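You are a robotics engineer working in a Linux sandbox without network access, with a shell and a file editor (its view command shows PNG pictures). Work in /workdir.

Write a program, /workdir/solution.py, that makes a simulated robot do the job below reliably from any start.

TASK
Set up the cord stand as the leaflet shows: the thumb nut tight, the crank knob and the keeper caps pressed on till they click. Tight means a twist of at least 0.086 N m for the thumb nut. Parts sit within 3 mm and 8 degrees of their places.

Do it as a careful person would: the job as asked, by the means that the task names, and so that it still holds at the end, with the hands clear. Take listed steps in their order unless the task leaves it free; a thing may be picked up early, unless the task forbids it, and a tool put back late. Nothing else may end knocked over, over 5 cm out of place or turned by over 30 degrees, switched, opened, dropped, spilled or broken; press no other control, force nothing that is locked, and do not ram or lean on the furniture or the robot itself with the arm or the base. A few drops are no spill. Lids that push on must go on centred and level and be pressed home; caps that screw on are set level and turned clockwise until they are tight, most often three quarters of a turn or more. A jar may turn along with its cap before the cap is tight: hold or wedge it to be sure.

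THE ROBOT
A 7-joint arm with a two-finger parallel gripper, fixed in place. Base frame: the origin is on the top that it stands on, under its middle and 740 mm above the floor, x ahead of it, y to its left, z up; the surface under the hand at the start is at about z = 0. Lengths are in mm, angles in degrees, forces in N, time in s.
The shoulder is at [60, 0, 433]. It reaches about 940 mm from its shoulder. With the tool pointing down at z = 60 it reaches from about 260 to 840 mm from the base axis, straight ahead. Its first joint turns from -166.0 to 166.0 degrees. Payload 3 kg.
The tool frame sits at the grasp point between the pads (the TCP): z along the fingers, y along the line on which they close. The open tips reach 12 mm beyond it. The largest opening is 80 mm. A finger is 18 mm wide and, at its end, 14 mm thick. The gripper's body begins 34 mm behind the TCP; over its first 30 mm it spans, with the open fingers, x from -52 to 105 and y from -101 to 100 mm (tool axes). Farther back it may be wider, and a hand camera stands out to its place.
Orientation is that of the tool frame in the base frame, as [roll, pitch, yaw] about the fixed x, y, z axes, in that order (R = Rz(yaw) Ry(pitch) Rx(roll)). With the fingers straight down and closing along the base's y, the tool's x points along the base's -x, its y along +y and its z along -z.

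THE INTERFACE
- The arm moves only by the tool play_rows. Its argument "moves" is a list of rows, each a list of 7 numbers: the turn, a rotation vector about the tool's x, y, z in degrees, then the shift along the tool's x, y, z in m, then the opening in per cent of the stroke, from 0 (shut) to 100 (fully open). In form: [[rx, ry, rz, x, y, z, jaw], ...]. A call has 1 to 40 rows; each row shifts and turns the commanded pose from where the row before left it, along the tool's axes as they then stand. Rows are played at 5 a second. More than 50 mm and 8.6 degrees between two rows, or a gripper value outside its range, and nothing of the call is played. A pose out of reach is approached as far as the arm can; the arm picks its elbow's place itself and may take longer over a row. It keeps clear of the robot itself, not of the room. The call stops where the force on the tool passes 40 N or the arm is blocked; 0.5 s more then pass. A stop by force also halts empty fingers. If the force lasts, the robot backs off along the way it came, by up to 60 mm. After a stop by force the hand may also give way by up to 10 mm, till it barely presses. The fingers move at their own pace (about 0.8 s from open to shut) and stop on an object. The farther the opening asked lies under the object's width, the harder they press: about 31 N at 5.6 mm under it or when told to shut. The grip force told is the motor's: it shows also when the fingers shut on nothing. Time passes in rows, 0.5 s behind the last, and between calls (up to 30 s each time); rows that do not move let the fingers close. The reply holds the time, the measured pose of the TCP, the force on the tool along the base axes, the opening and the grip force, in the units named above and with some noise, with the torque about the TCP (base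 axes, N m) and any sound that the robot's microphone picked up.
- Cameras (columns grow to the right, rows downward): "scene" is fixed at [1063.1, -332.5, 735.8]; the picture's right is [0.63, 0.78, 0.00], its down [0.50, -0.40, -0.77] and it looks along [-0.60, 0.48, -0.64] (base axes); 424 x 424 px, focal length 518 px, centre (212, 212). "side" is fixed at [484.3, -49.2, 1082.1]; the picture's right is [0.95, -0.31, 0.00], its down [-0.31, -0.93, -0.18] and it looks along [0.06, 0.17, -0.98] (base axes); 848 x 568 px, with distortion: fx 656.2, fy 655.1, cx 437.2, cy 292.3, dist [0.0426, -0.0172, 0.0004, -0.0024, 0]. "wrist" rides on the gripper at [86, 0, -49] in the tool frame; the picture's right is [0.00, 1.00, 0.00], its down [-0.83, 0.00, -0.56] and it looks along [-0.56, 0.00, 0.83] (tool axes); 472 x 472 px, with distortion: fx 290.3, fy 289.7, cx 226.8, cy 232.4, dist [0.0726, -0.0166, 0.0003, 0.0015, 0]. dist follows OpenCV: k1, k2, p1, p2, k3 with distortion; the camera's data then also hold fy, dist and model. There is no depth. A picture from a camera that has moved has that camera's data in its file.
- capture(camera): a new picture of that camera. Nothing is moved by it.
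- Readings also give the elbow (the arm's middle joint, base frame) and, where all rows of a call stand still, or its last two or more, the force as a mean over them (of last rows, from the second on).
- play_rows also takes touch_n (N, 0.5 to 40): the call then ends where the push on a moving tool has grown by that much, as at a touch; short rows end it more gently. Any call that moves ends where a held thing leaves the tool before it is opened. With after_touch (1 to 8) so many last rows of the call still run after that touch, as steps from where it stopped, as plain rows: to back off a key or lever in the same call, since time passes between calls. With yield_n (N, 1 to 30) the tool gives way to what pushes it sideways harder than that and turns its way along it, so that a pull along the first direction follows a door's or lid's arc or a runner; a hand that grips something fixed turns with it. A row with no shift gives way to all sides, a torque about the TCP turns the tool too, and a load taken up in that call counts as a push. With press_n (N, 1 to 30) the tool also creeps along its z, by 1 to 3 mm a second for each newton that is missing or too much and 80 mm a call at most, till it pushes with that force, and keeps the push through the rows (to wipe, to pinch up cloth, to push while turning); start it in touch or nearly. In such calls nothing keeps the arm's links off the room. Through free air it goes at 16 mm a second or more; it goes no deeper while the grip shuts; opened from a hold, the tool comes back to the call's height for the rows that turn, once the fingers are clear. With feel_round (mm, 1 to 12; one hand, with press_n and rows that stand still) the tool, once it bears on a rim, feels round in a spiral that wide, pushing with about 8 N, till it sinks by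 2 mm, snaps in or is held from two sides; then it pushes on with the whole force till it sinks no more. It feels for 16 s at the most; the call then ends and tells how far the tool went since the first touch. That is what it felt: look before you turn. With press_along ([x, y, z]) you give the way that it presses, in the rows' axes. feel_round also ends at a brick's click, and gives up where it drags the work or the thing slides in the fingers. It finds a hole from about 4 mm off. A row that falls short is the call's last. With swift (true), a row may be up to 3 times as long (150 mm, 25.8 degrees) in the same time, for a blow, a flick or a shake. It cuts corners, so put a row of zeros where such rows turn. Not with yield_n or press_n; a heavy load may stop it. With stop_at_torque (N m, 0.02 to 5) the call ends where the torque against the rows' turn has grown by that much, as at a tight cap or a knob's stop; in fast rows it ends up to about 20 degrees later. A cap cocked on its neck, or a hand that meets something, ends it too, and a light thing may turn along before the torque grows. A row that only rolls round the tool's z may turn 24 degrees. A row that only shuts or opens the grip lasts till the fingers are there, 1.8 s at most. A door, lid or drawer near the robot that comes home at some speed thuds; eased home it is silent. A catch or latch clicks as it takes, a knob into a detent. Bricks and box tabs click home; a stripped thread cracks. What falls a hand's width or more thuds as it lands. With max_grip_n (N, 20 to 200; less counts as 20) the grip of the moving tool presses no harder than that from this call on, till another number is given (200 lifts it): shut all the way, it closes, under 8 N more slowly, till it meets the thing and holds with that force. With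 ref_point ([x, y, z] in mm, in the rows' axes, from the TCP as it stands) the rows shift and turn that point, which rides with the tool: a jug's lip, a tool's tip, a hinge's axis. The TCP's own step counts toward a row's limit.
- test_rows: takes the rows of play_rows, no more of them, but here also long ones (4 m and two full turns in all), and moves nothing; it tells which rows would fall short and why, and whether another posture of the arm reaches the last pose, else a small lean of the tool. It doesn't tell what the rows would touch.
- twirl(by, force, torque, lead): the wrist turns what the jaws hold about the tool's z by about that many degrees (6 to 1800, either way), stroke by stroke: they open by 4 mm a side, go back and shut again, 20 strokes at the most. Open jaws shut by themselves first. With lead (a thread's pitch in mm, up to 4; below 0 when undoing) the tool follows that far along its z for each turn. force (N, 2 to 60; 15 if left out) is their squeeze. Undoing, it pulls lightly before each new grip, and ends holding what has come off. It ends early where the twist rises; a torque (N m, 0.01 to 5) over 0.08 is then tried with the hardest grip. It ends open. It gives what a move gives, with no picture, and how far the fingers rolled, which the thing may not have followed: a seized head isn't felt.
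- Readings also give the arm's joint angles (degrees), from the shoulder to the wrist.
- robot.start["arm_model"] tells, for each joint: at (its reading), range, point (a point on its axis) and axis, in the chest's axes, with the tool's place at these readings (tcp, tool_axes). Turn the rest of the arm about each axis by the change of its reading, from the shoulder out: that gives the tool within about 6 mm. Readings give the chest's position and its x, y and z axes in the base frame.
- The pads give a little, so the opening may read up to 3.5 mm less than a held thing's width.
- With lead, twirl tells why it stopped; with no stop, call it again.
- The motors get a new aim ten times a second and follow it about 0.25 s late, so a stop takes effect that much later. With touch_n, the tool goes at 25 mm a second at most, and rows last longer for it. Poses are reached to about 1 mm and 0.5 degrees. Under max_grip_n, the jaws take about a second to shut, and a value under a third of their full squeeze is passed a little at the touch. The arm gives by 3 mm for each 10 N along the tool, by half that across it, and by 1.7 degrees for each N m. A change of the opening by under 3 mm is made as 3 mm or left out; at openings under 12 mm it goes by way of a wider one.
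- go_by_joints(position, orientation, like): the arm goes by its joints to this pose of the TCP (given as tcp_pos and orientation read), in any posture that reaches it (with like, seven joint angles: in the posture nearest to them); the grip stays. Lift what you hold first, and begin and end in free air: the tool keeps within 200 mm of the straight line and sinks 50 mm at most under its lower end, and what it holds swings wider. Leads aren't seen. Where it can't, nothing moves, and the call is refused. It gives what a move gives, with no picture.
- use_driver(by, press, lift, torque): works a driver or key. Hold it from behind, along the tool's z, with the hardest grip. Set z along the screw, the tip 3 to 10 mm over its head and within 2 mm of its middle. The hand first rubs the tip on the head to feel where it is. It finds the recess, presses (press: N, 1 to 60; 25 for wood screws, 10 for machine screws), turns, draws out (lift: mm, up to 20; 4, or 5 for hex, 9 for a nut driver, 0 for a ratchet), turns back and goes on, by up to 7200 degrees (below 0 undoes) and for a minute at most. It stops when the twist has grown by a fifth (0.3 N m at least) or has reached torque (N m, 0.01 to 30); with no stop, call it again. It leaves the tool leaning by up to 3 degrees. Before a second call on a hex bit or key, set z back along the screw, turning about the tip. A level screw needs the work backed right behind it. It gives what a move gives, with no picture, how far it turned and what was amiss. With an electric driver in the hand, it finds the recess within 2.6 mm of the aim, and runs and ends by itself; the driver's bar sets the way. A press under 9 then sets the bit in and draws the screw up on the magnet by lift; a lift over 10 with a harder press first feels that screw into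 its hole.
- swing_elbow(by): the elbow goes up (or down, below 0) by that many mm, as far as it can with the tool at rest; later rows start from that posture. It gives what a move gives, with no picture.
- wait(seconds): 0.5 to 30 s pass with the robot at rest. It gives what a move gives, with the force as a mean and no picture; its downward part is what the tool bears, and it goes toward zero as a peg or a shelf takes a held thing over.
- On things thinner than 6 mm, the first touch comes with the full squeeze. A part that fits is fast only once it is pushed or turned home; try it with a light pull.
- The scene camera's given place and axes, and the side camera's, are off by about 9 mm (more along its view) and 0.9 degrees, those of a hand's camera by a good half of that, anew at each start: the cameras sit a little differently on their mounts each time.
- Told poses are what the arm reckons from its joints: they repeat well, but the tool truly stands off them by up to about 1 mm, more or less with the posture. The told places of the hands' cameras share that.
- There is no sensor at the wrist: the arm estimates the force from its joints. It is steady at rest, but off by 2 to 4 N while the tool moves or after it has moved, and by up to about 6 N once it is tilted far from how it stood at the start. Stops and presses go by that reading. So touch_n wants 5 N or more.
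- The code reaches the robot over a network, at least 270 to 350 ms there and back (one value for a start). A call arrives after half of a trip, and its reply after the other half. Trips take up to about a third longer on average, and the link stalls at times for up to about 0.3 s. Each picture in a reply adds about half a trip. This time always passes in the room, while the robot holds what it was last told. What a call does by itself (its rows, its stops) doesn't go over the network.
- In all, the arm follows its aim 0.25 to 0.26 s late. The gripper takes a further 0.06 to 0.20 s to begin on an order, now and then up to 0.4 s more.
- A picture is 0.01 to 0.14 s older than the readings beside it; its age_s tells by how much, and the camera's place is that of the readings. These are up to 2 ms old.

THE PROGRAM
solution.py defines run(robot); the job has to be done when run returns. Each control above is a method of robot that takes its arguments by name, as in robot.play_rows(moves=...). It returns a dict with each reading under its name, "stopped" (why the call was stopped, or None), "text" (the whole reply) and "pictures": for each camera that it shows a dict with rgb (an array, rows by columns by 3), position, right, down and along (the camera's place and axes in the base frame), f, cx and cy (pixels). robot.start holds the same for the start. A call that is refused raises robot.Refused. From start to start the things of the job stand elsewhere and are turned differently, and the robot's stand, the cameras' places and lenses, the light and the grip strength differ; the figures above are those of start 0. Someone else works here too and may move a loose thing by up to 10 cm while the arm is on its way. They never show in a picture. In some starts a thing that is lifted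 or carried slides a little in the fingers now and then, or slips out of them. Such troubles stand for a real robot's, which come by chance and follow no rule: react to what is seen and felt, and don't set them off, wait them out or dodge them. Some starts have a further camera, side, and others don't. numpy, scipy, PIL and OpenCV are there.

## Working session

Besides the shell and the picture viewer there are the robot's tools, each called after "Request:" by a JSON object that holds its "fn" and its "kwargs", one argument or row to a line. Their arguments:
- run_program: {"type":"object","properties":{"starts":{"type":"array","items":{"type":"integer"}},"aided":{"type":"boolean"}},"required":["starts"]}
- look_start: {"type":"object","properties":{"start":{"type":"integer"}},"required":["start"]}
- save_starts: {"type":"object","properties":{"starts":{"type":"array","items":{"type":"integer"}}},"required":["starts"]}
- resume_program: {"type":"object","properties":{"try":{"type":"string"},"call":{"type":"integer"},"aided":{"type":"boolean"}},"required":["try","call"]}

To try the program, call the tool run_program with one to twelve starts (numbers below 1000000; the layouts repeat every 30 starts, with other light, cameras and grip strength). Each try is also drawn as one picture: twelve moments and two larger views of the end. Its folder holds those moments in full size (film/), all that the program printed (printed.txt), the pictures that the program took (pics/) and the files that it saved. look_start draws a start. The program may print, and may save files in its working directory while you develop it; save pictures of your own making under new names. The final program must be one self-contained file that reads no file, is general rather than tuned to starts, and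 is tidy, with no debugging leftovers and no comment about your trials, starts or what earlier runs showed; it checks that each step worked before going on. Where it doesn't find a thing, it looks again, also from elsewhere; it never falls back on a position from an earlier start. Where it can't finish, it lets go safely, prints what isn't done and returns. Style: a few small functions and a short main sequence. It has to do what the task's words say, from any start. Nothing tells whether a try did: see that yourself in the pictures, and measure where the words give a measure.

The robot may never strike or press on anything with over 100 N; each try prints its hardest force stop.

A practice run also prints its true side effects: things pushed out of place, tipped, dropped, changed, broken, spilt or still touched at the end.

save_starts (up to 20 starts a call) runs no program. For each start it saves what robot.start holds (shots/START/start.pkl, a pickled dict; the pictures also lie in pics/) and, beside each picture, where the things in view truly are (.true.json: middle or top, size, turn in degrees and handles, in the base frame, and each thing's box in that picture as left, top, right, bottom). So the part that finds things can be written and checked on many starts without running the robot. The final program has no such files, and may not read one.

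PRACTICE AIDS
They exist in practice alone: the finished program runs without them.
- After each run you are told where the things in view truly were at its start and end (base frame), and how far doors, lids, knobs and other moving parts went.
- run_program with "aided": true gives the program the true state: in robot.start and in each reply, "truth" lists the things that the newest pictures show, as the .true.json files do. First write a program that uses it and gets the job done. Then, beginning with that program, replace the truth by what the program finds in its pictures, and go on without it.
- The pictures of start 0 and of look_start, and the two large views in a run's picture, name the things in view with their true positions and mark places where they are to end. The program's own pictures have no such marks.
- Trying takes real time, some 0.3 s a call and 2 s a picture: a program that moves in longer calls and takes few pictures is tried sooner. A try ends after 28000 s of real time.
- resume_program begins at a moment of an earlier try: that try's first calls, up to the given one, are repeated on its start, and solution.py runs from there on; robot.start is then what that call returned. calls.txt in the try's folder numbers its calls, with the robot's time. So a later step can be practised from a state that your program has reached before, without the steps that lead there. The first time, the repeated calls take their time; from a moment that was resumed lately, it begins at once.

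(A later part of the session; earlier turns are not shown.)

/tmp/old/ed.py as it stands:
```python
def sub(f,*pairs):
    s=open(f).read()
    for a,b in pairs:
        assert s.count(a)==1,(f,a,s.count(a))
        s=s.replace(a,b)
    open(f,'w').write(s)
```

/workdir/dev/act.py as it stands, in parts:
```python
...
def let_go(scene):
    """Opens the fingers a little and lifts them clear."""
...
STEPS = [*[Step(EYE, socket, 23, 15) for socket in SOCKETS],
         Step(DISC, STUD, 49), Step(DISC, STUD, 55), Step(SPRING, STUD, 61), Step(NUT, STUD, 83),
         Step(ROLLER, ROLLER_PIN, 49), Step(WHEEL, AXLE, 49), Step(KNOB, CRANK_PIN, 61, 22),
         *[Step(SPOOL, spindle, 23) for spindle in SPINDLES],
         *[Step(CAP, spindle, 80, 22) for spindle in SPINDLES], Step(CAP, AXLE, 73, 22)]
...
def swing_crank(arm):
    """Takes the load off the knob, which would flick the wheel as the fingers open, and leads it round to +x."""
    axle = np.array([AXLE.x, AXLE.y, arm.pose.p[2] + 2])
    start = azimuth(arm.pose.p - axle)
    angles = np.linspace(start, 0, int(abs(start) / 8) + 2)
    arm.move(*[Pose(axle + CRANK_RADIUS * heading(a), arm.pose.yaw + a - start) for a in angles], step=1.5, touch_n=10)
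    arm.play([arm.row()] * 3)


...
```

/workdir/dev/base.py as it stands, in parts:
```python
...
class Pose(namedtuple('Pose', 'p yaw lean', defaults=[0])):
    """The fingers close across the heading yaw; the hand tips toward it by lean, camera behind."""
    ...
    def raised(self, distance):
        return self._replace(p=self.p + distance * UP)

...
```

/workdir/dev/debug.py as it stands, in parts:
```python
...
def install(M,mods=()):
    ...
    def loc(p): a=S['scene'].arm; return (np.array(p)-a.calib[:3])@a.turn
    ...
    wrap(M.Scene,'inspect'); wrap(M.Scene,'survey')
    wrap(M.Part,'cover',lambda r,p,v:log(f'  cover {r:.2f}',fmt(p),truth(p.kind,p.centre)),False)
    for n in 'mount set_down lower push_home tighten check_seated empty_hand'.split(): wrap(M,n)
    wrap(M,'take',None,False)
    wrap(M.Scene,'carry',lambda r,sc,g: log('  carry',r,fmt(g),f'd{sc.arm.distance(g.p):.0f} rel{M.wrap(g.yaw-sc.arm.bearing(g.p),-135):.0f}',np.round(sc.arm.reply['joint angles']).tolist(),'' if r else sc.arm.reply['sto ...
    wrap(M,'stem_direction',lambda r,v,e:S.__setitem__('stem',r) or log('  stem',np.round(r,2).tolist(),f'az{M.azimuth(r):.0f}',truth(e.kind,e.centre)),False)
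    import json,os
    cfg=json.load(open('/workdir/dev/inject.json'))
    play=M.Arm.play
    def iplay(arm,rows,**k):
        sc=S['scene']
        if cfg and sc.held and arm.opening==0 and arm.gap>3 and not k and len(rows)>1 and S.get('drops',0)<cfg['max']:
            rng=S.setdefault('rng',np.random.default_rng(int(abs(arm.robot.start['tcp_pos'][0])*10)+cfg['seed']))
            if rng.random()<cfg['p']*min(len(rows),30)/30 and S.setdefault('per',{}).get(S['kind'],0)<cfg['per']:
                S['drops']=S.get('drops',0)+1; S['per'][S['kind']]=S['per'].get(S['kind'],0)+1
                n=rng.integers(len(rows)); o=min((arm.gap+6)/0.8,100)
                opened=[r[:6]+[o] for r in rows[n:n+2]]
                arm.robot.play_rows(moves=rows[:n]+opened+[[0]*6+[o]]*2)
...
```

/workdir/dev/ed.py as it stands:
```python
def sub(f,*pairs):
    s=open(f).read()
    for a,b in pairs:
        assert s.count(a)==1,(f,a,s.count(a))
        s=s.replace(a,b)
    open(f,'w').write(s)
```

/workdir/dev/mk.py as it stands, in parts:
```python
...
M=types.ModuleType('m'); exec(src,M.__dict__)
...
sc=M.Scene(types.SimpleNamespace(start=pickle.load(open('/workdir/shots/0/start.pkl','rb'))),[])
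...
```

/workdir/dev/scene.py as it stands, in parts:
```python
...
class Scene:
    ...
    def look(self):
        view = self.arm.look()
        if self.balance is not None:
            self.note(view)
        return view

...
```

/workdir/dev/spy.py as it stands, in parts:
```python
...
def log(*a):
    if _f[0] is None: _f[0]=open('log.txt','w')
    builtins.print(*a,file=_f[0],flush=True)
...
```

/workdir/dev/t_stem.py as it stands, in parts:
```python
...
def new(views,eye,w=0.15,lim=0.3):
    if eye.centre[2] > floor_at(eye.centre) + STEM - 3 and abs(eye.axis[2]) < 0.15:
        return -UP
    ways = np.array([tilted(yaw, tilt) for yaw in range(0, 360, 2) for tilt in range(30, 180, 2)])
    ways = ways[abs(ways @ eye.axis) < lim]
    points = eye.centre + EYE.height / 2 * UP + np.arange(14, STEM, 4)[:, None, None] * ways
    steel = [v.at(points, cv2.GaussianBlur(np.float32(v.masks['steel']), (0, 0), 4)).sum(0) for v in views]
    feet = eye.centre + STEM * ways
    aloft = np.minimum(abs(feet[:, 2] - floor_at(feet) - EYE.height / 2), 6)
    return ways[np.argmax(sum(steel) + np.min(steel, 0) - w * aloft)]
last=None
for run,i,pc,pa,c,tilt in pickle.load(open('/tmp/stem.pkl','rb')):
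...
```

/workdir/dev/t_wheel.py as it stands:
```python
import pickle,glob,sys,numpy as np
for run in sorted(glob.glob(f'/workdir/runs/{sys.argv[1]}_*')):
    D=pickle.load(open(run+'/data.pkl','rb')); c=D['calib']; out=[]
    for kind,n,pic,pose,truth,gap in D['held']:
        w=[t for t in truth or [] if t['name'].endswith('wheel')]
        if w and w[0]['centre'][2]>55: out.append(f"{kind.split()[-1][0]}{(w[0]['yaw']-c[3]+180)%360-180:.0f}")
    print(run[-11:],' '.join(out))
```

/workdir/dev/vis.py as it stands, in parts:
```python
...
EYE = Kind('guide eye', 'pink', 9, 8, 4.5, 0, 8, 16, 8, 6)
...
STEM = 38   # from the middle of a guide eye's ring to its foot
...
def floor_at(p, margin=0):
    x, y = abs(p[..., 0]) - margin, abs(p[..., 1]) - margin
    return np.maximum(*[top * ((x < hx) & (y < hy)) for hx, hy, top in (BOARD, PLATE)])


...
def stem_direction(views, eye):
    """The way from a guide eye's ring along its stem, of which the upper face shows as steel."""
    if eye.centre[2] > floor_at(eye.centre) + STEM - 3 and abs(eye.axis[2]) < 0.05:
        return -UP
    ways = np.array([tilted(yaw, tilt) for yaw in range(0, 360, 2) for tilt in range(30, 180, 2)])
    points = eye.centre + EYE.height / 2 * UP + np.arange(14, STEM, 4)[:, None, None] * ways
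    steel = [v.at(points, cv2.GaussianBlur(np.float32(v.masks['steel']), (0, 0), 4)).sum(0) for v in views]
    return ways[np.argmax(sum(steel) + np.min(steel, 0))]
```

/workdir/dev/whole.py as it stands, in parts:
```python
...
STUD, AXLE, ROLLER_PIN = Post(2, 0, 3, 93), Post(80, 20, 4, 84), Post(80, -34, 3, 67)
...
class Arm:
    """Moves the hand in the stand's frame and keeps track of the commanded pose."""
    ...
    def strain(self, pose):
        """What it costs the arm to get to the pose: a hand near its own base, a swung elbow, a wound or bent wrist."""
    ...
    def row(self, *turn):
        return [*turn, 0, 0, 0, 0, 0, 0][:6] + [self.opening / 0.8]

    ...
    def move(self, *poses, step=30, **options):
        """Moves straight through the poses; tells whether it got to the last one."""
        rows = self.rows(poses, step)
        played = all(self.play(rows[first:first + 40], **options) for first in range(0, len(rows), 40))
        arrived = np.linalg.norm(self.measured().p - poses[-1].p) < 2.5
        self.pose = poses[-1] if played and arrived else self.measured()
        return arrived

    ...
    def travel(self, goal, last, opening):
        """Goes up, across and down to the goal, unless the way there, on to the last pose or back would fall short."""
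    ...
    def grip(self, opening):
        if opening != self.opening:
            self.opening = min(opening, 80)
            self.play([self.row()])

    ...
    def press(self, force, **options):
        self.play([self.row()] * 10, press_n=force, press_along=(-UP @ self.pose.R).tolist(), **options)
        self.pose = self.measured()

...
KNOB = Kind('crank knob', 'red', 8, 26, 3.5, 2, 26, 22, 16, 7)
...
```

```bash
cd /workdir/dev; python3 - <<'E'
from ed import sub
sub('vis.py',('''    """The way from a guide eye's ring along its stem, of which the upper face shows as steel."""
    if eye.centre[2] > floor_at(eye.centre) + STEM - 3 and abs(eye.axis[2]) < 0.05:
''','''    """The way from a guide eye's ring along its stem, which shows as steel and most often ends on the floor."""
    if eye.centre[2] > floor_at(eye.centre) + STEM - 3 and abs(eye.axis[2]) < 0.15:
'''),
('''    points = eye.centre + EYE.height / 2 * UP + np.arange(14, STEM, 4)[:, None, None] * ways
''','''    ways = ways[abs(ways @ eye.axis) < 0.3]
    points = eye.centre + EYE.height / 2 * UP + np.arange(14, STEM, 4)[:, None, None] * ways
'''),
('''    return ways[np.argmax(sum(steel) + np.min(steel, 0))]
''','''    feet = eye.centre + STEM * ways
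    aloft = np.minimum(abs(feet[:, 2] - floor_at(feet) - EYE.height / 2), 6)
    return ways[np.argmax(sum(steel) + np.min(steel, 0) - 0.3 * aloft)]
'''))
E
timeout 200 python3 t_wheel.py 046 | cut -c1-100; for r in 046_start105 046_start92 046_start100; do sed -n '/^> lower.*crank knob/,/^> check_seated/p' ../runs/$r/log.txt | sed -E 's/ J \[[^]]*\]//; s/.press_along.: \[[^]]*\]//' | cut -c1-200 | grep -v "cover\|go_by" | tail -11; done
```

```text
46_start100 w0 w0 k0 k1 k2 s2 s2 s2 s2 c2 c2 c2 c2 c2 c2
46_start101 
46_start102 
46_start105 w-0 w-0 k1 k2 s11 s11 s11 s11 s11 s11 c11
46_start107 
46_start112 w-0 w-0 k-0 k-0 s-0 s-0 s-0 s-0 c-0 c-0 c-0 c-0
046_start92 w-1 w-1 k-3 k-2 s-3 s-3 s-3 s-3 c-3 c-3 c-3 c-3 c-3 c-3 c-3
046_start97 w-0 w-0 k-0 k-0 s-1 s-1 s-1 s-1 s-1 c-1 c-1 c-1 c-1 c-1 c-1
   #720 play_rows 4 {'touch_n': 8} t=1400 [615.7, -252.7, 82.0] F [1.4, -1.4, 4.6] gap 15.2 22.1 
  inhand [('crank knob', array([1.8, 0.2, 7. ]), 0)] tcp err [0.3 0.4 1. ]
> push_home  crank knob 61 P([108.   20.5  81. ] y30 l0) [call 721]
KEYS {'heard': 'snap'}
   #722 play_rows 10 {'press_n': 22, } t=1403 [617.0, -253.2, 78.7] F [-3.6, 1.4, 22.5] gap 15.2 21.9 ['heard: snap']
  inhand [('crank knob', array([ 2. , -0.3,  5.7]), 3)] tcp err [0. 0. 0.]
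   #724 play_rows 3 {'touch_n': 10} t=1405 [616.8, -253.2, 79.0] F [0.5, -1.0, 2.9] gap 15.2 22.5 ['stopped in row 2: TOUCH']
   #725 play_rows 3  t=1407 [616.8, -253.2, 79.0] F [0.2, -0.9, 2.1] gap 15.2 22.2 
   #726 play_rows 1  t=1408 [616.8, -253.2, 78.9] F [0.7, -1.0, 1.1] gap 28.1 0.0 
   #727 play_rows 6  t=1410 [616.3, -253.4, 169.0] F [0.7, -0.4, -1.2] gap 28.1 0.1 
> check_seated  crank knob 61 [call 727]
   #878 play_rows 4 {'touch_n': 8} t=1696 [452.8, 95.0, 81.9] F [0.7, -0.2, 4.6] gap 14.9 34.2 
  inhand [('crank knob', array([ 0.9, -0.5,  6.9]), 0)] tcp err [-0.1  0.1  0.9]
> push_home  crank knob 61 P([108.   19.5  81. ] y-150 l0) [call 879]
KEYS {'heard': 'snap'}
   #880 play_rows 10 {'press_n': 22, } t=1699 [453.2, 95.4, 80.2] F [-4.2, -3.8, 21.0] gap 14.9 34.4 ['heard: snap']
  inhand [('crank knob', array([ 1.4, -0.2,  7.2]), 1)] tcp err [0. 0. 0.]
   #882 play_rows 3 {'touch_n': 10} t=1701 [453.0, 95.2, 80.5] F [0.8, -0.8, 1.1] gap 14.9 34.7 ['stopped in row 2: TOUCH']
   #883 play_rows 3  t=1702 [453.1, 95.2, 80.6] F [0.4, -1.1, 0.8] gap 14.9 33.5 
   #884 play_rows 1  t=1704 [453.2, 95.2, 80.5] F [0.8, -1.0, 0.6] gap 28.1 0.1 
   #885 play_rows 6  t=1706 [452.4, 95.5, 169.8] F [1.6, -2.1, 0.8] gap 28.1 0.1 
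> check_seated  crank knob 61 [call 885]
   #1049 play_rows 13 {'touch_n': 8} t=2000 [453.9, 90.9, 89.1] F [0.3, -0.2, 1.2] gap 15.0 34.2 
   #1050 play_rows 4 {'touch_n': 8} t=2002 [454.3, 90.9, 81.9] F [0.3, 0.2, 2.7] gap 15.0 34.1 
  inhand [('crank knob', array([-2.2,  0.5,  6.9]), 0)] tcp err [0.  0.6 0.9]
> push_home  crank knob 61 P([108.   20.5  81. ] y-165 l0) [call 1051]
   #1052 play_rows 10 {'press_n': 22, } t=2005 [454.2, 90.8, 79.6] F [-7.1, -4.0, 23.1] gap 15.0 34.2 ['heard: snap']
  inhand [('crank knob', array([-1.4, -0.1,  6.6]), 1)] tcp err [0. 0. 0.]
   #1054 play_rows 3 {'touch_n': 10} t=2007 [454.1, 90.6, 79.5] F [-0.3, -1.7, 0.9] gap 15.0 33.5 ['stopped in row 2: TOUCH']
   #1055 play_rows 3  t=2008 [454.1, 90.6, 79.5] F [-0.3, -1.8, 1.4] gap 15.0 33.9 
   #1056 play_rows 1  t=2009 [454.6, 91.8, 79.3] F [0.8, 0.6, -0.6] gap 28.0 0.1 
   #1057 play_rows 6  t=2011 [453.9, 92.1, 169.7] F [0.5, 0.9, -1.4] gap 28.0 0.0 
> check_seated  crank knob 61 [call 1057]
```

```bash
cd /workdir/dev; for r in 046_start105 045_start73 044_start66 046_start92; do echo $r; sed -n '/^> check_seated.*crank knob/,/^> mount/p' ../runs/$r/log.txt | grep "cover.*knob" | head -3 | cut -c1-200; done
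```

```text
046_start105
  cover 0.32 crank knob@[108.  20.  74.] t0 az0 truth d=[-0.7  3.8  0. ] tilt 0 yaw -131
  cover 0.50 crank knob@[108.  20.  74.] t0 az0 truth d=[-0.7  3.8  0. ] tilt 0 yaw -131
045_start73
  cover 0.33 crank knob@[108.  20.  74.] t0 az0 truth d=[-1.8 -5.4  0. ] tilt 0 yaw -94
  cover 0.57 crank knob@[108.  20.  74.] t0 az0 truth d=[-1.8 -5.4  0. ] tilt 0 yaw -94
044_start66
  cover 0.46 crank knob@[108.   20.7  74. ] t0 az0 truth d=[-1.   5.1  0. ] tilt 0 yaw -152
  cover 0.49 crank knob@[108.   20.7  74. ] t0 az0 truth d=[-1.   5.1  0. ] tilt 0 yaw -152
046_start92
  cover 0.68 crank knob@[108.  20.  74.] t0 az0 truth d=[-0.2 -0.3  0. ] tilt 0 yaw 144
  cover 0.47 crank knob@[108.  20.  74.] t0 az0 truth d=[-0.2 -0.3  0. ] tilt 0 yaw 144
```

```bash
cd /workdir/dev; python3 - <<'E'
from ed import sub
sub('act.py',('''    """Takes the load off the knob, which would flick the wheel as the fingers open, and leads it round to +x."""
    axle = np.array([AXLE.x, AXLE.y, arm.pose.p[2] + 2])
''','''    """Leads the knob round to +x. The wheel may spin off as the grip ends, so the fingers first open only a little."""
    axle = np.array([AXLE.x, AXLE.y, arm.pose.p[2]])
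'''),
('''    arm.play([arm.row()] * 3)
''','''    arm.grip(KNOB.gap + 2.5)
    arm.play([arm.row()] * 8)
    arm.grip(KNOB.gap + 12)
'''))
sub('debug.py',('''    play=M.Arm.play
''','''    if 'steps' in cfg: M.STEPS[:]=[M.STEPS[i] for i in cfg['steps']]
    if cfg.get('flick'):
        mount0=M.mount
        def mount(sc,step):
            mount0(sc,step)
            if step.kind is not M.KNOB: return
            arm=sc.arm
            def wheel():
                arm.look(); return loc([t for t in S['spy'].truth if t['name'].endswith('knob')][0]['centre'])
            log('FLICK first',wheel()-[108,20,74])
            for yaw in 0,30,60,90,120,150,180,210:
                pose=M.Pose(wheel()+[0,0,6],yaw)
                if arm.strain(pose)>40 or not arm.travel(pose.raised(30),pose,34): continue
                arm.move(pose,step=3); arm.grip(0); arm.press(22); M.swing_crank(arm); M.let_go(sc)
                log('FLICK',yaw,wheel()-[108,20,74])
        M.mount=mount
    play=M.Arm.play
'''))
E
echo '{"max":0,"per":1,"seed":5,"p":0.6,"steps":[7,8],"flick":1}' > inject.json; python3 mk.py dev
```

```text
undefined: set() lines 1325 longest 126
eye [(0, 0, 0, 44, 8), (51, 50, -40, 40, 18), (44, 50, -32, 45, 8)]
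```

Request:
{"fn": "run_program", "kwargs": {
  "starts": [105,73,66,82],
  "aided": true
}}

```text
start 105: the program ran to its end; ended at 546 s after 348 calls; force stops 1, the hardest at 46 N; side effects: none; picture: runs/047_start105/film.png
truly, at the start (base frame, mm): cord spool middle [369.0, 17.0, 37.0], turned -46.0 degrees; guide eye middle [329.0, -18.0, 33.0], turned 45.0 degrees; tension disc middle [635.0, -331.0, 19.0], turned -45.0 degrees; cord spool middle [439.0, -15.0, 37.0], turned -45.0 degrees; guide eye middle [378.0, -67.0, 33.0], turned 45.0 degrees; tension disc middle [674.0, -370.0, 19.0], turned -45.0 degrees; tension spring middle [581.0, -517.0, 8.0], turned 105.0 degrees; measuring wheel middle [716.0, -292.0, 21.0], turned -45.0 degrees; pinch roller middle [733.0, -432.0, 7.0], turned 123.0 degrees; thumb nut middle [491.0, -397.0, 7.0], turned 141.0 degrees; crank knob middle [574.0, -457.0, 8.0], turned 56.0 degrees; keeper cap middle [216.0, -19.0, 8.0], turned -95.0 degrees; keeper cap middle [276.0, -21.0, 17.0], turned -3.0 degrees; keeper cap middle [257.0, -203.0, 8.0], turned 117.0 degrees; cord stand base middle [523.0, -191.0, 51.0], turned -45.0 degrees; cord stand parts board middle [523.0, -191.0, 10.0], turned -45.0 degrees
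truly, at the end (base frame, mm): cord spool middle [370.0, 17.0, 37.0], turned -46.0 degrees; guide eye middle [329.0, -18.0, 33.0], turned 45.0 degrees; tension disc middle [636.0, -331.0, 19.0], turned -45.0 degrees; cord spool middle [440.0, -15.0, 37.0], turned -45.0 degrees; guide eye middle [379.0, -67.0, 33.0], turned 45.0 degrees; tension disc middle [675.0, -370.0, 19.0], turned -45.0 degrees; tension spring middle [581.0, -517.0, 8.0], turned 105.0 degrees; measuring wheel middle [592.0, -231.0, 61.0], turned -42.0 degrees; pinch roller middle [733.0, -432.0, 7.0], turned 123.0 degrees; thumb nut middle [491.0, -397.0, 7.0], turned 141.0 degrees; crank knob middle [612.0, -250.0, 74.0], turned -135.0 degrees; keeper cap middle [216.0, -19.0, 8.0], turned -95.0 degrees; keeper cap middle [276.0, -21.0, 17.0], turned -3.0 degrees; keeper cap middle [257.0, -203.0, 8.0], turned 117.0 degrees; cord stand base middle [521.0, -189.0, 51.0], turned -45.0 degrees; cord stand parts board middle [524.0, -191.0, 10.0], turned -45.0 degrees
The cord stand is set up.

start 73: the program ran to its end; ended at 614 s after 379 calls; force stops 1, the hardest at 48 N; side effects: none; picture: runs/047_start73/film.png
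truly, at the start (base frame, mm): cord spool middle [373.0, 140.0, 37.0], turned -22.0 degrees; guide eye middle [329.0, 53.0, 33.0], turned 45.0 degrees; tension disc middle [635.0, -260.0, 19.0], turned -45.0 degrees; cord spool middle [429.0, 60.0, 37.0], turned 130.0 degrees; guide eye middle [378.0, 3.0, 33.0], turned 45.0 degrees; tension disc middle [674.0, -299.0, 19.0], turned -45.0 degrees; tension spring middle [713.0, -428.0, 8.0], turned 132.0 degrees; measuring wheel middle [740.0, -215.0, 21.0], turned -48.0 degrees; pinch roller middle [507.0, -432.0, 7.0], turned 107.0 degrees; thumb nut middle [455.0, -196.0, 16.0], turned 146.0 degrees; crank knob middle [697.0, -354.0, 17.0], turned 122.0 degrees; keeper cap middle [291.0, 19.0, 17.0], turned 8.0 degrees; keeper cap middle [262.0, 68.0, 8.0], turned 164.0 degrees; keeper cap middle [369.0, -192.0, 8.0], turned 2.0 degrees; cord stand base middle [523.0, -120.0, 51.0], turned -45.0 degrees; cord stand parts board middle [523.0, -120.0, 10.0], turned -45.0 degrees
truly, at the end (base frame, mm): cord spool middle [374.0, 140.0, 37.0], turned -22.0 degrees; guide eye middle [330.0, 53.0, 33.0], turned 45.0 degrees; tension disc middle [636.0, -261.0, 19.0], turned -45.0 degrees; cord spool middle [430.0, 60.0, 37.0], turned 130.0 degrees; guide eye middle [379.0, 3.0, 33.0], turned 45.0 degrees; tension disc middle [675.0, -299.0, 19.0], turned -45.0 degrees; tension spring middle [713.0, -428.0, 8.0], turned 132.0 degrees; measuring wheel middle [593.0, -162.0, 61.0], turned -49.0 degrees; pinch roller middle [507.0, -432.0, 7.0], turned 107.0 degrees; thumb nut middle [455.0, -196.0, 16.0], turned 146.0 degrees; crank knob middle [611.0, -183.0, 74.0], turned 172.0 degrees; keeper cap middle [291.0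, 19.0, 17.0], turned 8.0 degrees; keeper cap middle [262.0, 68.0, 8.0], turned 164.0 degrees; keeper cap middle [369.0, -192.0, 8.0], turned 2.0 degrees; cord stand base middle [522.0, -120.0, 51.0], turned -45.0 degrees; cord stand parts board middle [524.0, -121.0, 10.0], turned -45.0 degrees
The cord stand is set up.

start 66: the program ran to its end; ended at 515 s after 318 calls; force stops 3, the hardest at 44 N; side effects: none; picture: runs/047_start66/film.png
truly, at the start (base frame, mm): cord spool middle [827.0, 287.0, 37.0], turned 95.0 degrees; guide eye middle [725.0, 343.0, 33.0], turned -45.0 degrees; tension disc middle [412.0, 37.0, 19.0], turned -135.0 degrees; cord spool middle [711.0, 248.0, 37.0], turned 18.0 degrees; guide eye middle [675.0, 294.0, 33.0], turned -45.0 degrees; tension disc middle [373.0, -2.0, 19.0], turned -135.0 degrees; tension spring middle [265.0, 29.0, 17.0], turned -109.0 degrees; measuring wheel middle [444.0, -56.0, 21.0], turned -36.0 degrees; pinch roller middle [300.0, -49.0, 7.0], turned -163.0 degrees; thumb nut middle [443.0, 185.0, 16.0], turned -136.0 degrees; crank knob middle [313.0, 25.0, 17.0], turned 51.0 degrees; keeper cap middle [736.0, 447.0, 8.0], turned 10.0 degrees; keeper cap middle [734.0, 384.0, 17.0], turned -72.0 degrees; keeper cap middle [490.0, 278.0, 8.0], turned -147.0 degrees
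truly, at the end (base frame, mm): cord spool middle [828.0, 288.0, 37.0], turned 95.0 degrees; guide eye middle [725.0, 344.0, 33.0], turned -45.0 degrees; tension disc middle [412.0, 37.0, 19.0], turned -135.0 degrees; cord spool middle [711.0, 249.0, 37.0], turned 18.0 degrees; guide eye middle [676.0, 294.0, 33.0], turned -45.0 degrees; tension disc middle [374.0, -2.0, 19.0], turned -135.0 degrees; tension spring middle [266.0, 30.0, 17.0], turned -109.0 degrees; measuring wheel middle [511.0, 79.0, 61.0], turned -133.0 degrees; pinch roller middle [300.0, -49.0, 7.0], turned -163.0 degrees; thumb nut middle [443.0, 186.0, 16.0], turned -136.0 degrees; crank knob middle [491.0, 58.0, 74.0], turned 18.0 degrees; keeper cap middle [736.0, 447.0, 8.0], turned 10.0 degrees; keeper cap middle [735.0, 384.0, 17.0], turned -72.0 degrees; keeper cap middle [490.0, 278.0, 8.0], turned -147.0 degrees; cord stand base middle [553.0, 149.0, 51.0], turned -135.0 degrees; cord stand parts board middle [552.0, 149.0, 10.0], turned -135.0 degrees
The cord stand is set up.

start 82: the program ran to its end; ended at 520 s after 319 calls; force stops 2, the hardest at 40 N; side effects: none; picture: runs/047_start82/film.png
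truly, at the start (base frame, mm): cord spool middle [829.0, 270.0, 37.0], turned 176.0 degrees; guide eye middle [725.0, 343.0, 33.0], turned -45.0 degrees; tension disc middle [412.0, 37.0, 19.0], turned -135.0 degrees; cord spool middle [758.0, 204.0, 37.0], turned 106.0 degrees; guide eye middle [675.0, 294.0, 33.0], turned -45.0 degrees; tension disc middle [373.0, -2.0, 19.0], turned -135.0 degrees; tension spring middle [250.0, 0.0, 8.0], turned -80.0 degrees; measuring wheel middle [462.0, -77.0, 21.0], turned 151.0 degrees; pinch roller middle [281.0, 96.0, 7.0], turned 162.0 degrees; thumb nut middle [443.0, 199.0, 16.0], turned 39.0 degrees; crank knob middle [273.0, -71.0, 8.0], turned 23.0 degrees; keeper cap middle [711.0, 415.0, 17.0], turned -53.0 degrees; keeper cap middle [755.0, 453.0, 8.0], turned -78.0 degrees; keeper cap middle [506.0, 355.0, 8.0], turned -20.0 degrees; cord stand base middle [551.0, 149.0, 51.0], turned -135.0 degrees
truly, at the end (base frame, mm): cord spool middle [830.0, 270.0, 37.0], turned 176.0 degrees; guide eye middle [726.0, 344.0, 33.0], turned -45.0 degrees; tension disc middle [413.0, 37.0, 19.0], turned -135.0 degrees; cord spool middle [759.0, 204.0, 37.0], turned 106.0 degrees; guide eye middle [676.0, 294.0, 33.0], turned -45.0 degrees; tension disc middle [374.0, -2.0, 19.0], turned -135.0 degrees; tension spring middle [250.0, 0.0, 8.0], turned -80.0 degrees; measuring wheel middle [511.0, 79.0, 61.0], turned -133.0 degrees; pinch roller middle [281.0, 96.0, 7.0], turned 162.0 degrees; thumb nut middle [444.0, 199.0, 16.0], turned 39.0 degrees; crank knob middle [491.0, 58.0, 74.0], turned -113.0 degrees; keeper cap middle [712.0, 415.0, 17.0], turned -53.0 degrees; keeper cap middle [755.0, 453.0, 8.0], turned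 -78.0 degrees; keeper cap middle [506.0, 355.0, 8.0], turned -20.0 degrees; cord stand base middle [553.0, 149.0, 51.0], turned -135.0 degrees; cord stand parts board middle [552.0, 149.0, 10.0], turned -135.0 degrees
The cord stand is set up.
```

```bash
cd /workdir/runs; for d in 047*; do echo $d $(grep FLICK $d/log.txt | sed 's/FLICK//'); done
```

```text
047_start105 first [-0.8 -0.5 0. ] 0 [-0.8 -0.5 0. ] 30 [-0.1 -1.2 0. ] 60 [-0.8 -0.5 0. ] 90 [-4.3 -1.2 0. ] 120 [-4.3 1.6 0. ] 150 [-3.6 2.4 0. ] 180 [-3.6 0.9 0. ] 210 [-4.3 0.2 0. ]
047_start66 first [-0.3 -0.5 0. ] 60 [-0.3 2.3 0. ] 90 [-0.3 0.9 0. ] 120 [-1.7 0.9 0. ] 150 [-1.7 0.9 0. ] 180 [-1. 1.6 0. ] 210 [-1. 1.6 0. ]
047_start73 first [-1.8 -1.1 0. ] 0 [-1.1 -0.4 0. ] 30 [-0.4 0.3 0. ] 60 [-1.1 1. 0. ] 90 [-3.3 0.3 0. ] 120 [-3.3 0.3 0. ] 150 [-3.3 0.3 0. ] 180 [-2.6 -0.4 0. ] 210 [-2.6 -1.8 0. ]
047_start82 first [-1.2 0. 0. ] 60 [-1.2 0. 0. ] 90 [-2. -0.7 0. ] 120 [-1.9 0.7 0. ] 150 [-1.9 2.2 0. ] 180 [-2.6 2.9 0. ] 210 [-1.9 2.2 0. ]
```

```bash
cd /workdir/runs; for d in 047*; do echo $d; grep -E "FLICK|passed its limit" $d/log.txt | sed -E 's/ J \[[^]]*\]//; s/\(the readings.*//' | cut -c1-170 | grep -B1 -A1 "limit"; done | head -40
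```

```text
047_start105
047_start66
047_start73
047_start82
```

```bash
cd /workdir; ls; ls dev; cat dev/inject.json; cat dev/mk.py; wc -l dev/base.py dev/arm.py dev/vis.py dev/scene.py dev/act.py
```

```text
dev
dev_v1
pics
runs
shots
solution.py
start0
__pycache__
act.py
arm.py
bak
base.py
base_old.py
collect.py
data.py
debug.py
ed.py
ev.sh
fit0.py
inject.json
lg.sh
lib0.py
m1.py
m2.py
m3.py
mk.py
mont.py
near.py
ortho.py
scene.py
slips.py
sm.sh
spy.py
st.sh
t1.py
t_acc.py
t_board.py
t_cov.py
t_drop.py
t_drop2.py
t_eye.py
t_eye2.py
t_eye3.py
t_feas.py
t_fit.py
t_fk.py
t_flip.py
t_fp.py
t_hyp.py
t_ident.py
t_land.py
t_leaf.py
t_map.py
t_map2.py
t_ng.py
t_ng2.py
t_note.py
t_nut.py
t_probe.py
t_reg.py
t_replay.py
t_rival.py
t_show.py
t_sight.py
t_slide.py
t_sp.py
t_sp2.py
t_sp3.py
t_stem.py
t_wheel.py
t_why.py
t_why2.py
t_why3.py
truth.py
vis.py
vis_old.py
whole.py
{"max":0,"per":1,"seed":5,"p":0.6,"steps":[7,8],"flick":1}
"""python3 mk.py dev|final : builds /workdir/solution.py"""
import re,sys
src=''
for n in 'base arm vis scene act'.split():
    s=open(f'/workdir/dev/{n}.py').read()
    src+=re.sub(r'^from (base|arm|vis|scene) import \*\n','\n',s)
src=re.sub(r'\n{4,}','\n\n\n',src)
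if sys.argv[1]=='final': open('/workdir/solution.py','w').write(src)
else:
    open('/workdir/dev/whole.py','w').write(src)
    open('/workdir/solution.py','w').write("import sys\nsys.path.insert(0,'/workdir/dev')\nimport whole,debug\n_run=debug.install(whole)\ndef run(robot): _run(robot)\n")
# smoke test
import pickle,types,numpy as np,builtins,ast
M=types.ModuleType('m'); exec(src,M.__dict__)
names={n.id for n in ast.walk(ast.parse(src)) if isinstance(n,ast.Name) and isinstance(n.ctx,ast.Load)}
local={n.id for n in ast.walk(ast.parse(src)) if isinstance(n,ast.Name) and not isinstance(n.ctx,ast.Load)}|{n.arg for n in ast.walk(ast.parse(src)) if isinstance(n,ast.arg)}|{n.name for n in ast.walk(ast.parse(src)) if isinstance(n,(ast.FunctionDef,ast.ExceptHandler))}
print('undefined:',names-local-set(M.__dict__)-set(dir(builtins)),'lines',src.count('\n'),'longest',max(map(len,src.split('\n'))))
sc=M.Scene(types.SimpleNamespace(start=pickle.load(open('/workdir/shots/0/start.pkl','rb'))),[])
sc.expect(M.CAP,np.array([1.,2,3]))
for k in M.DISC,M.SPRING,M.NUT,M.ROLLER,M.WHEEL,M.KNOB,M.SPOOL,M.CAP:
    for t in 0,20,90,180: list(M.grasps(sc.arm,M.Part(k,np.array([0,-200,M.half_height(k,t)]),M.tilted(30,t)),0))
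print('eye',[min(((round(g.cost),g.pose.lean,round(g.lay),round(g.height),g.width) for g in M.eye_grasps(M.Part(M.EYE,np.array([0,-200.,z]),a),s)),default=None) for z,a,s in ((38,M.heading(0),-M.UP),(4,M.UP,M.heading(0)),(9,M.heading(0),M.tilted(90,98)))])
  251 dev/base.py
  228 dev/arm.py
  320 dev/vis.py
  211 dev/scene.py
  315 dev/act.py
 1325 total
```

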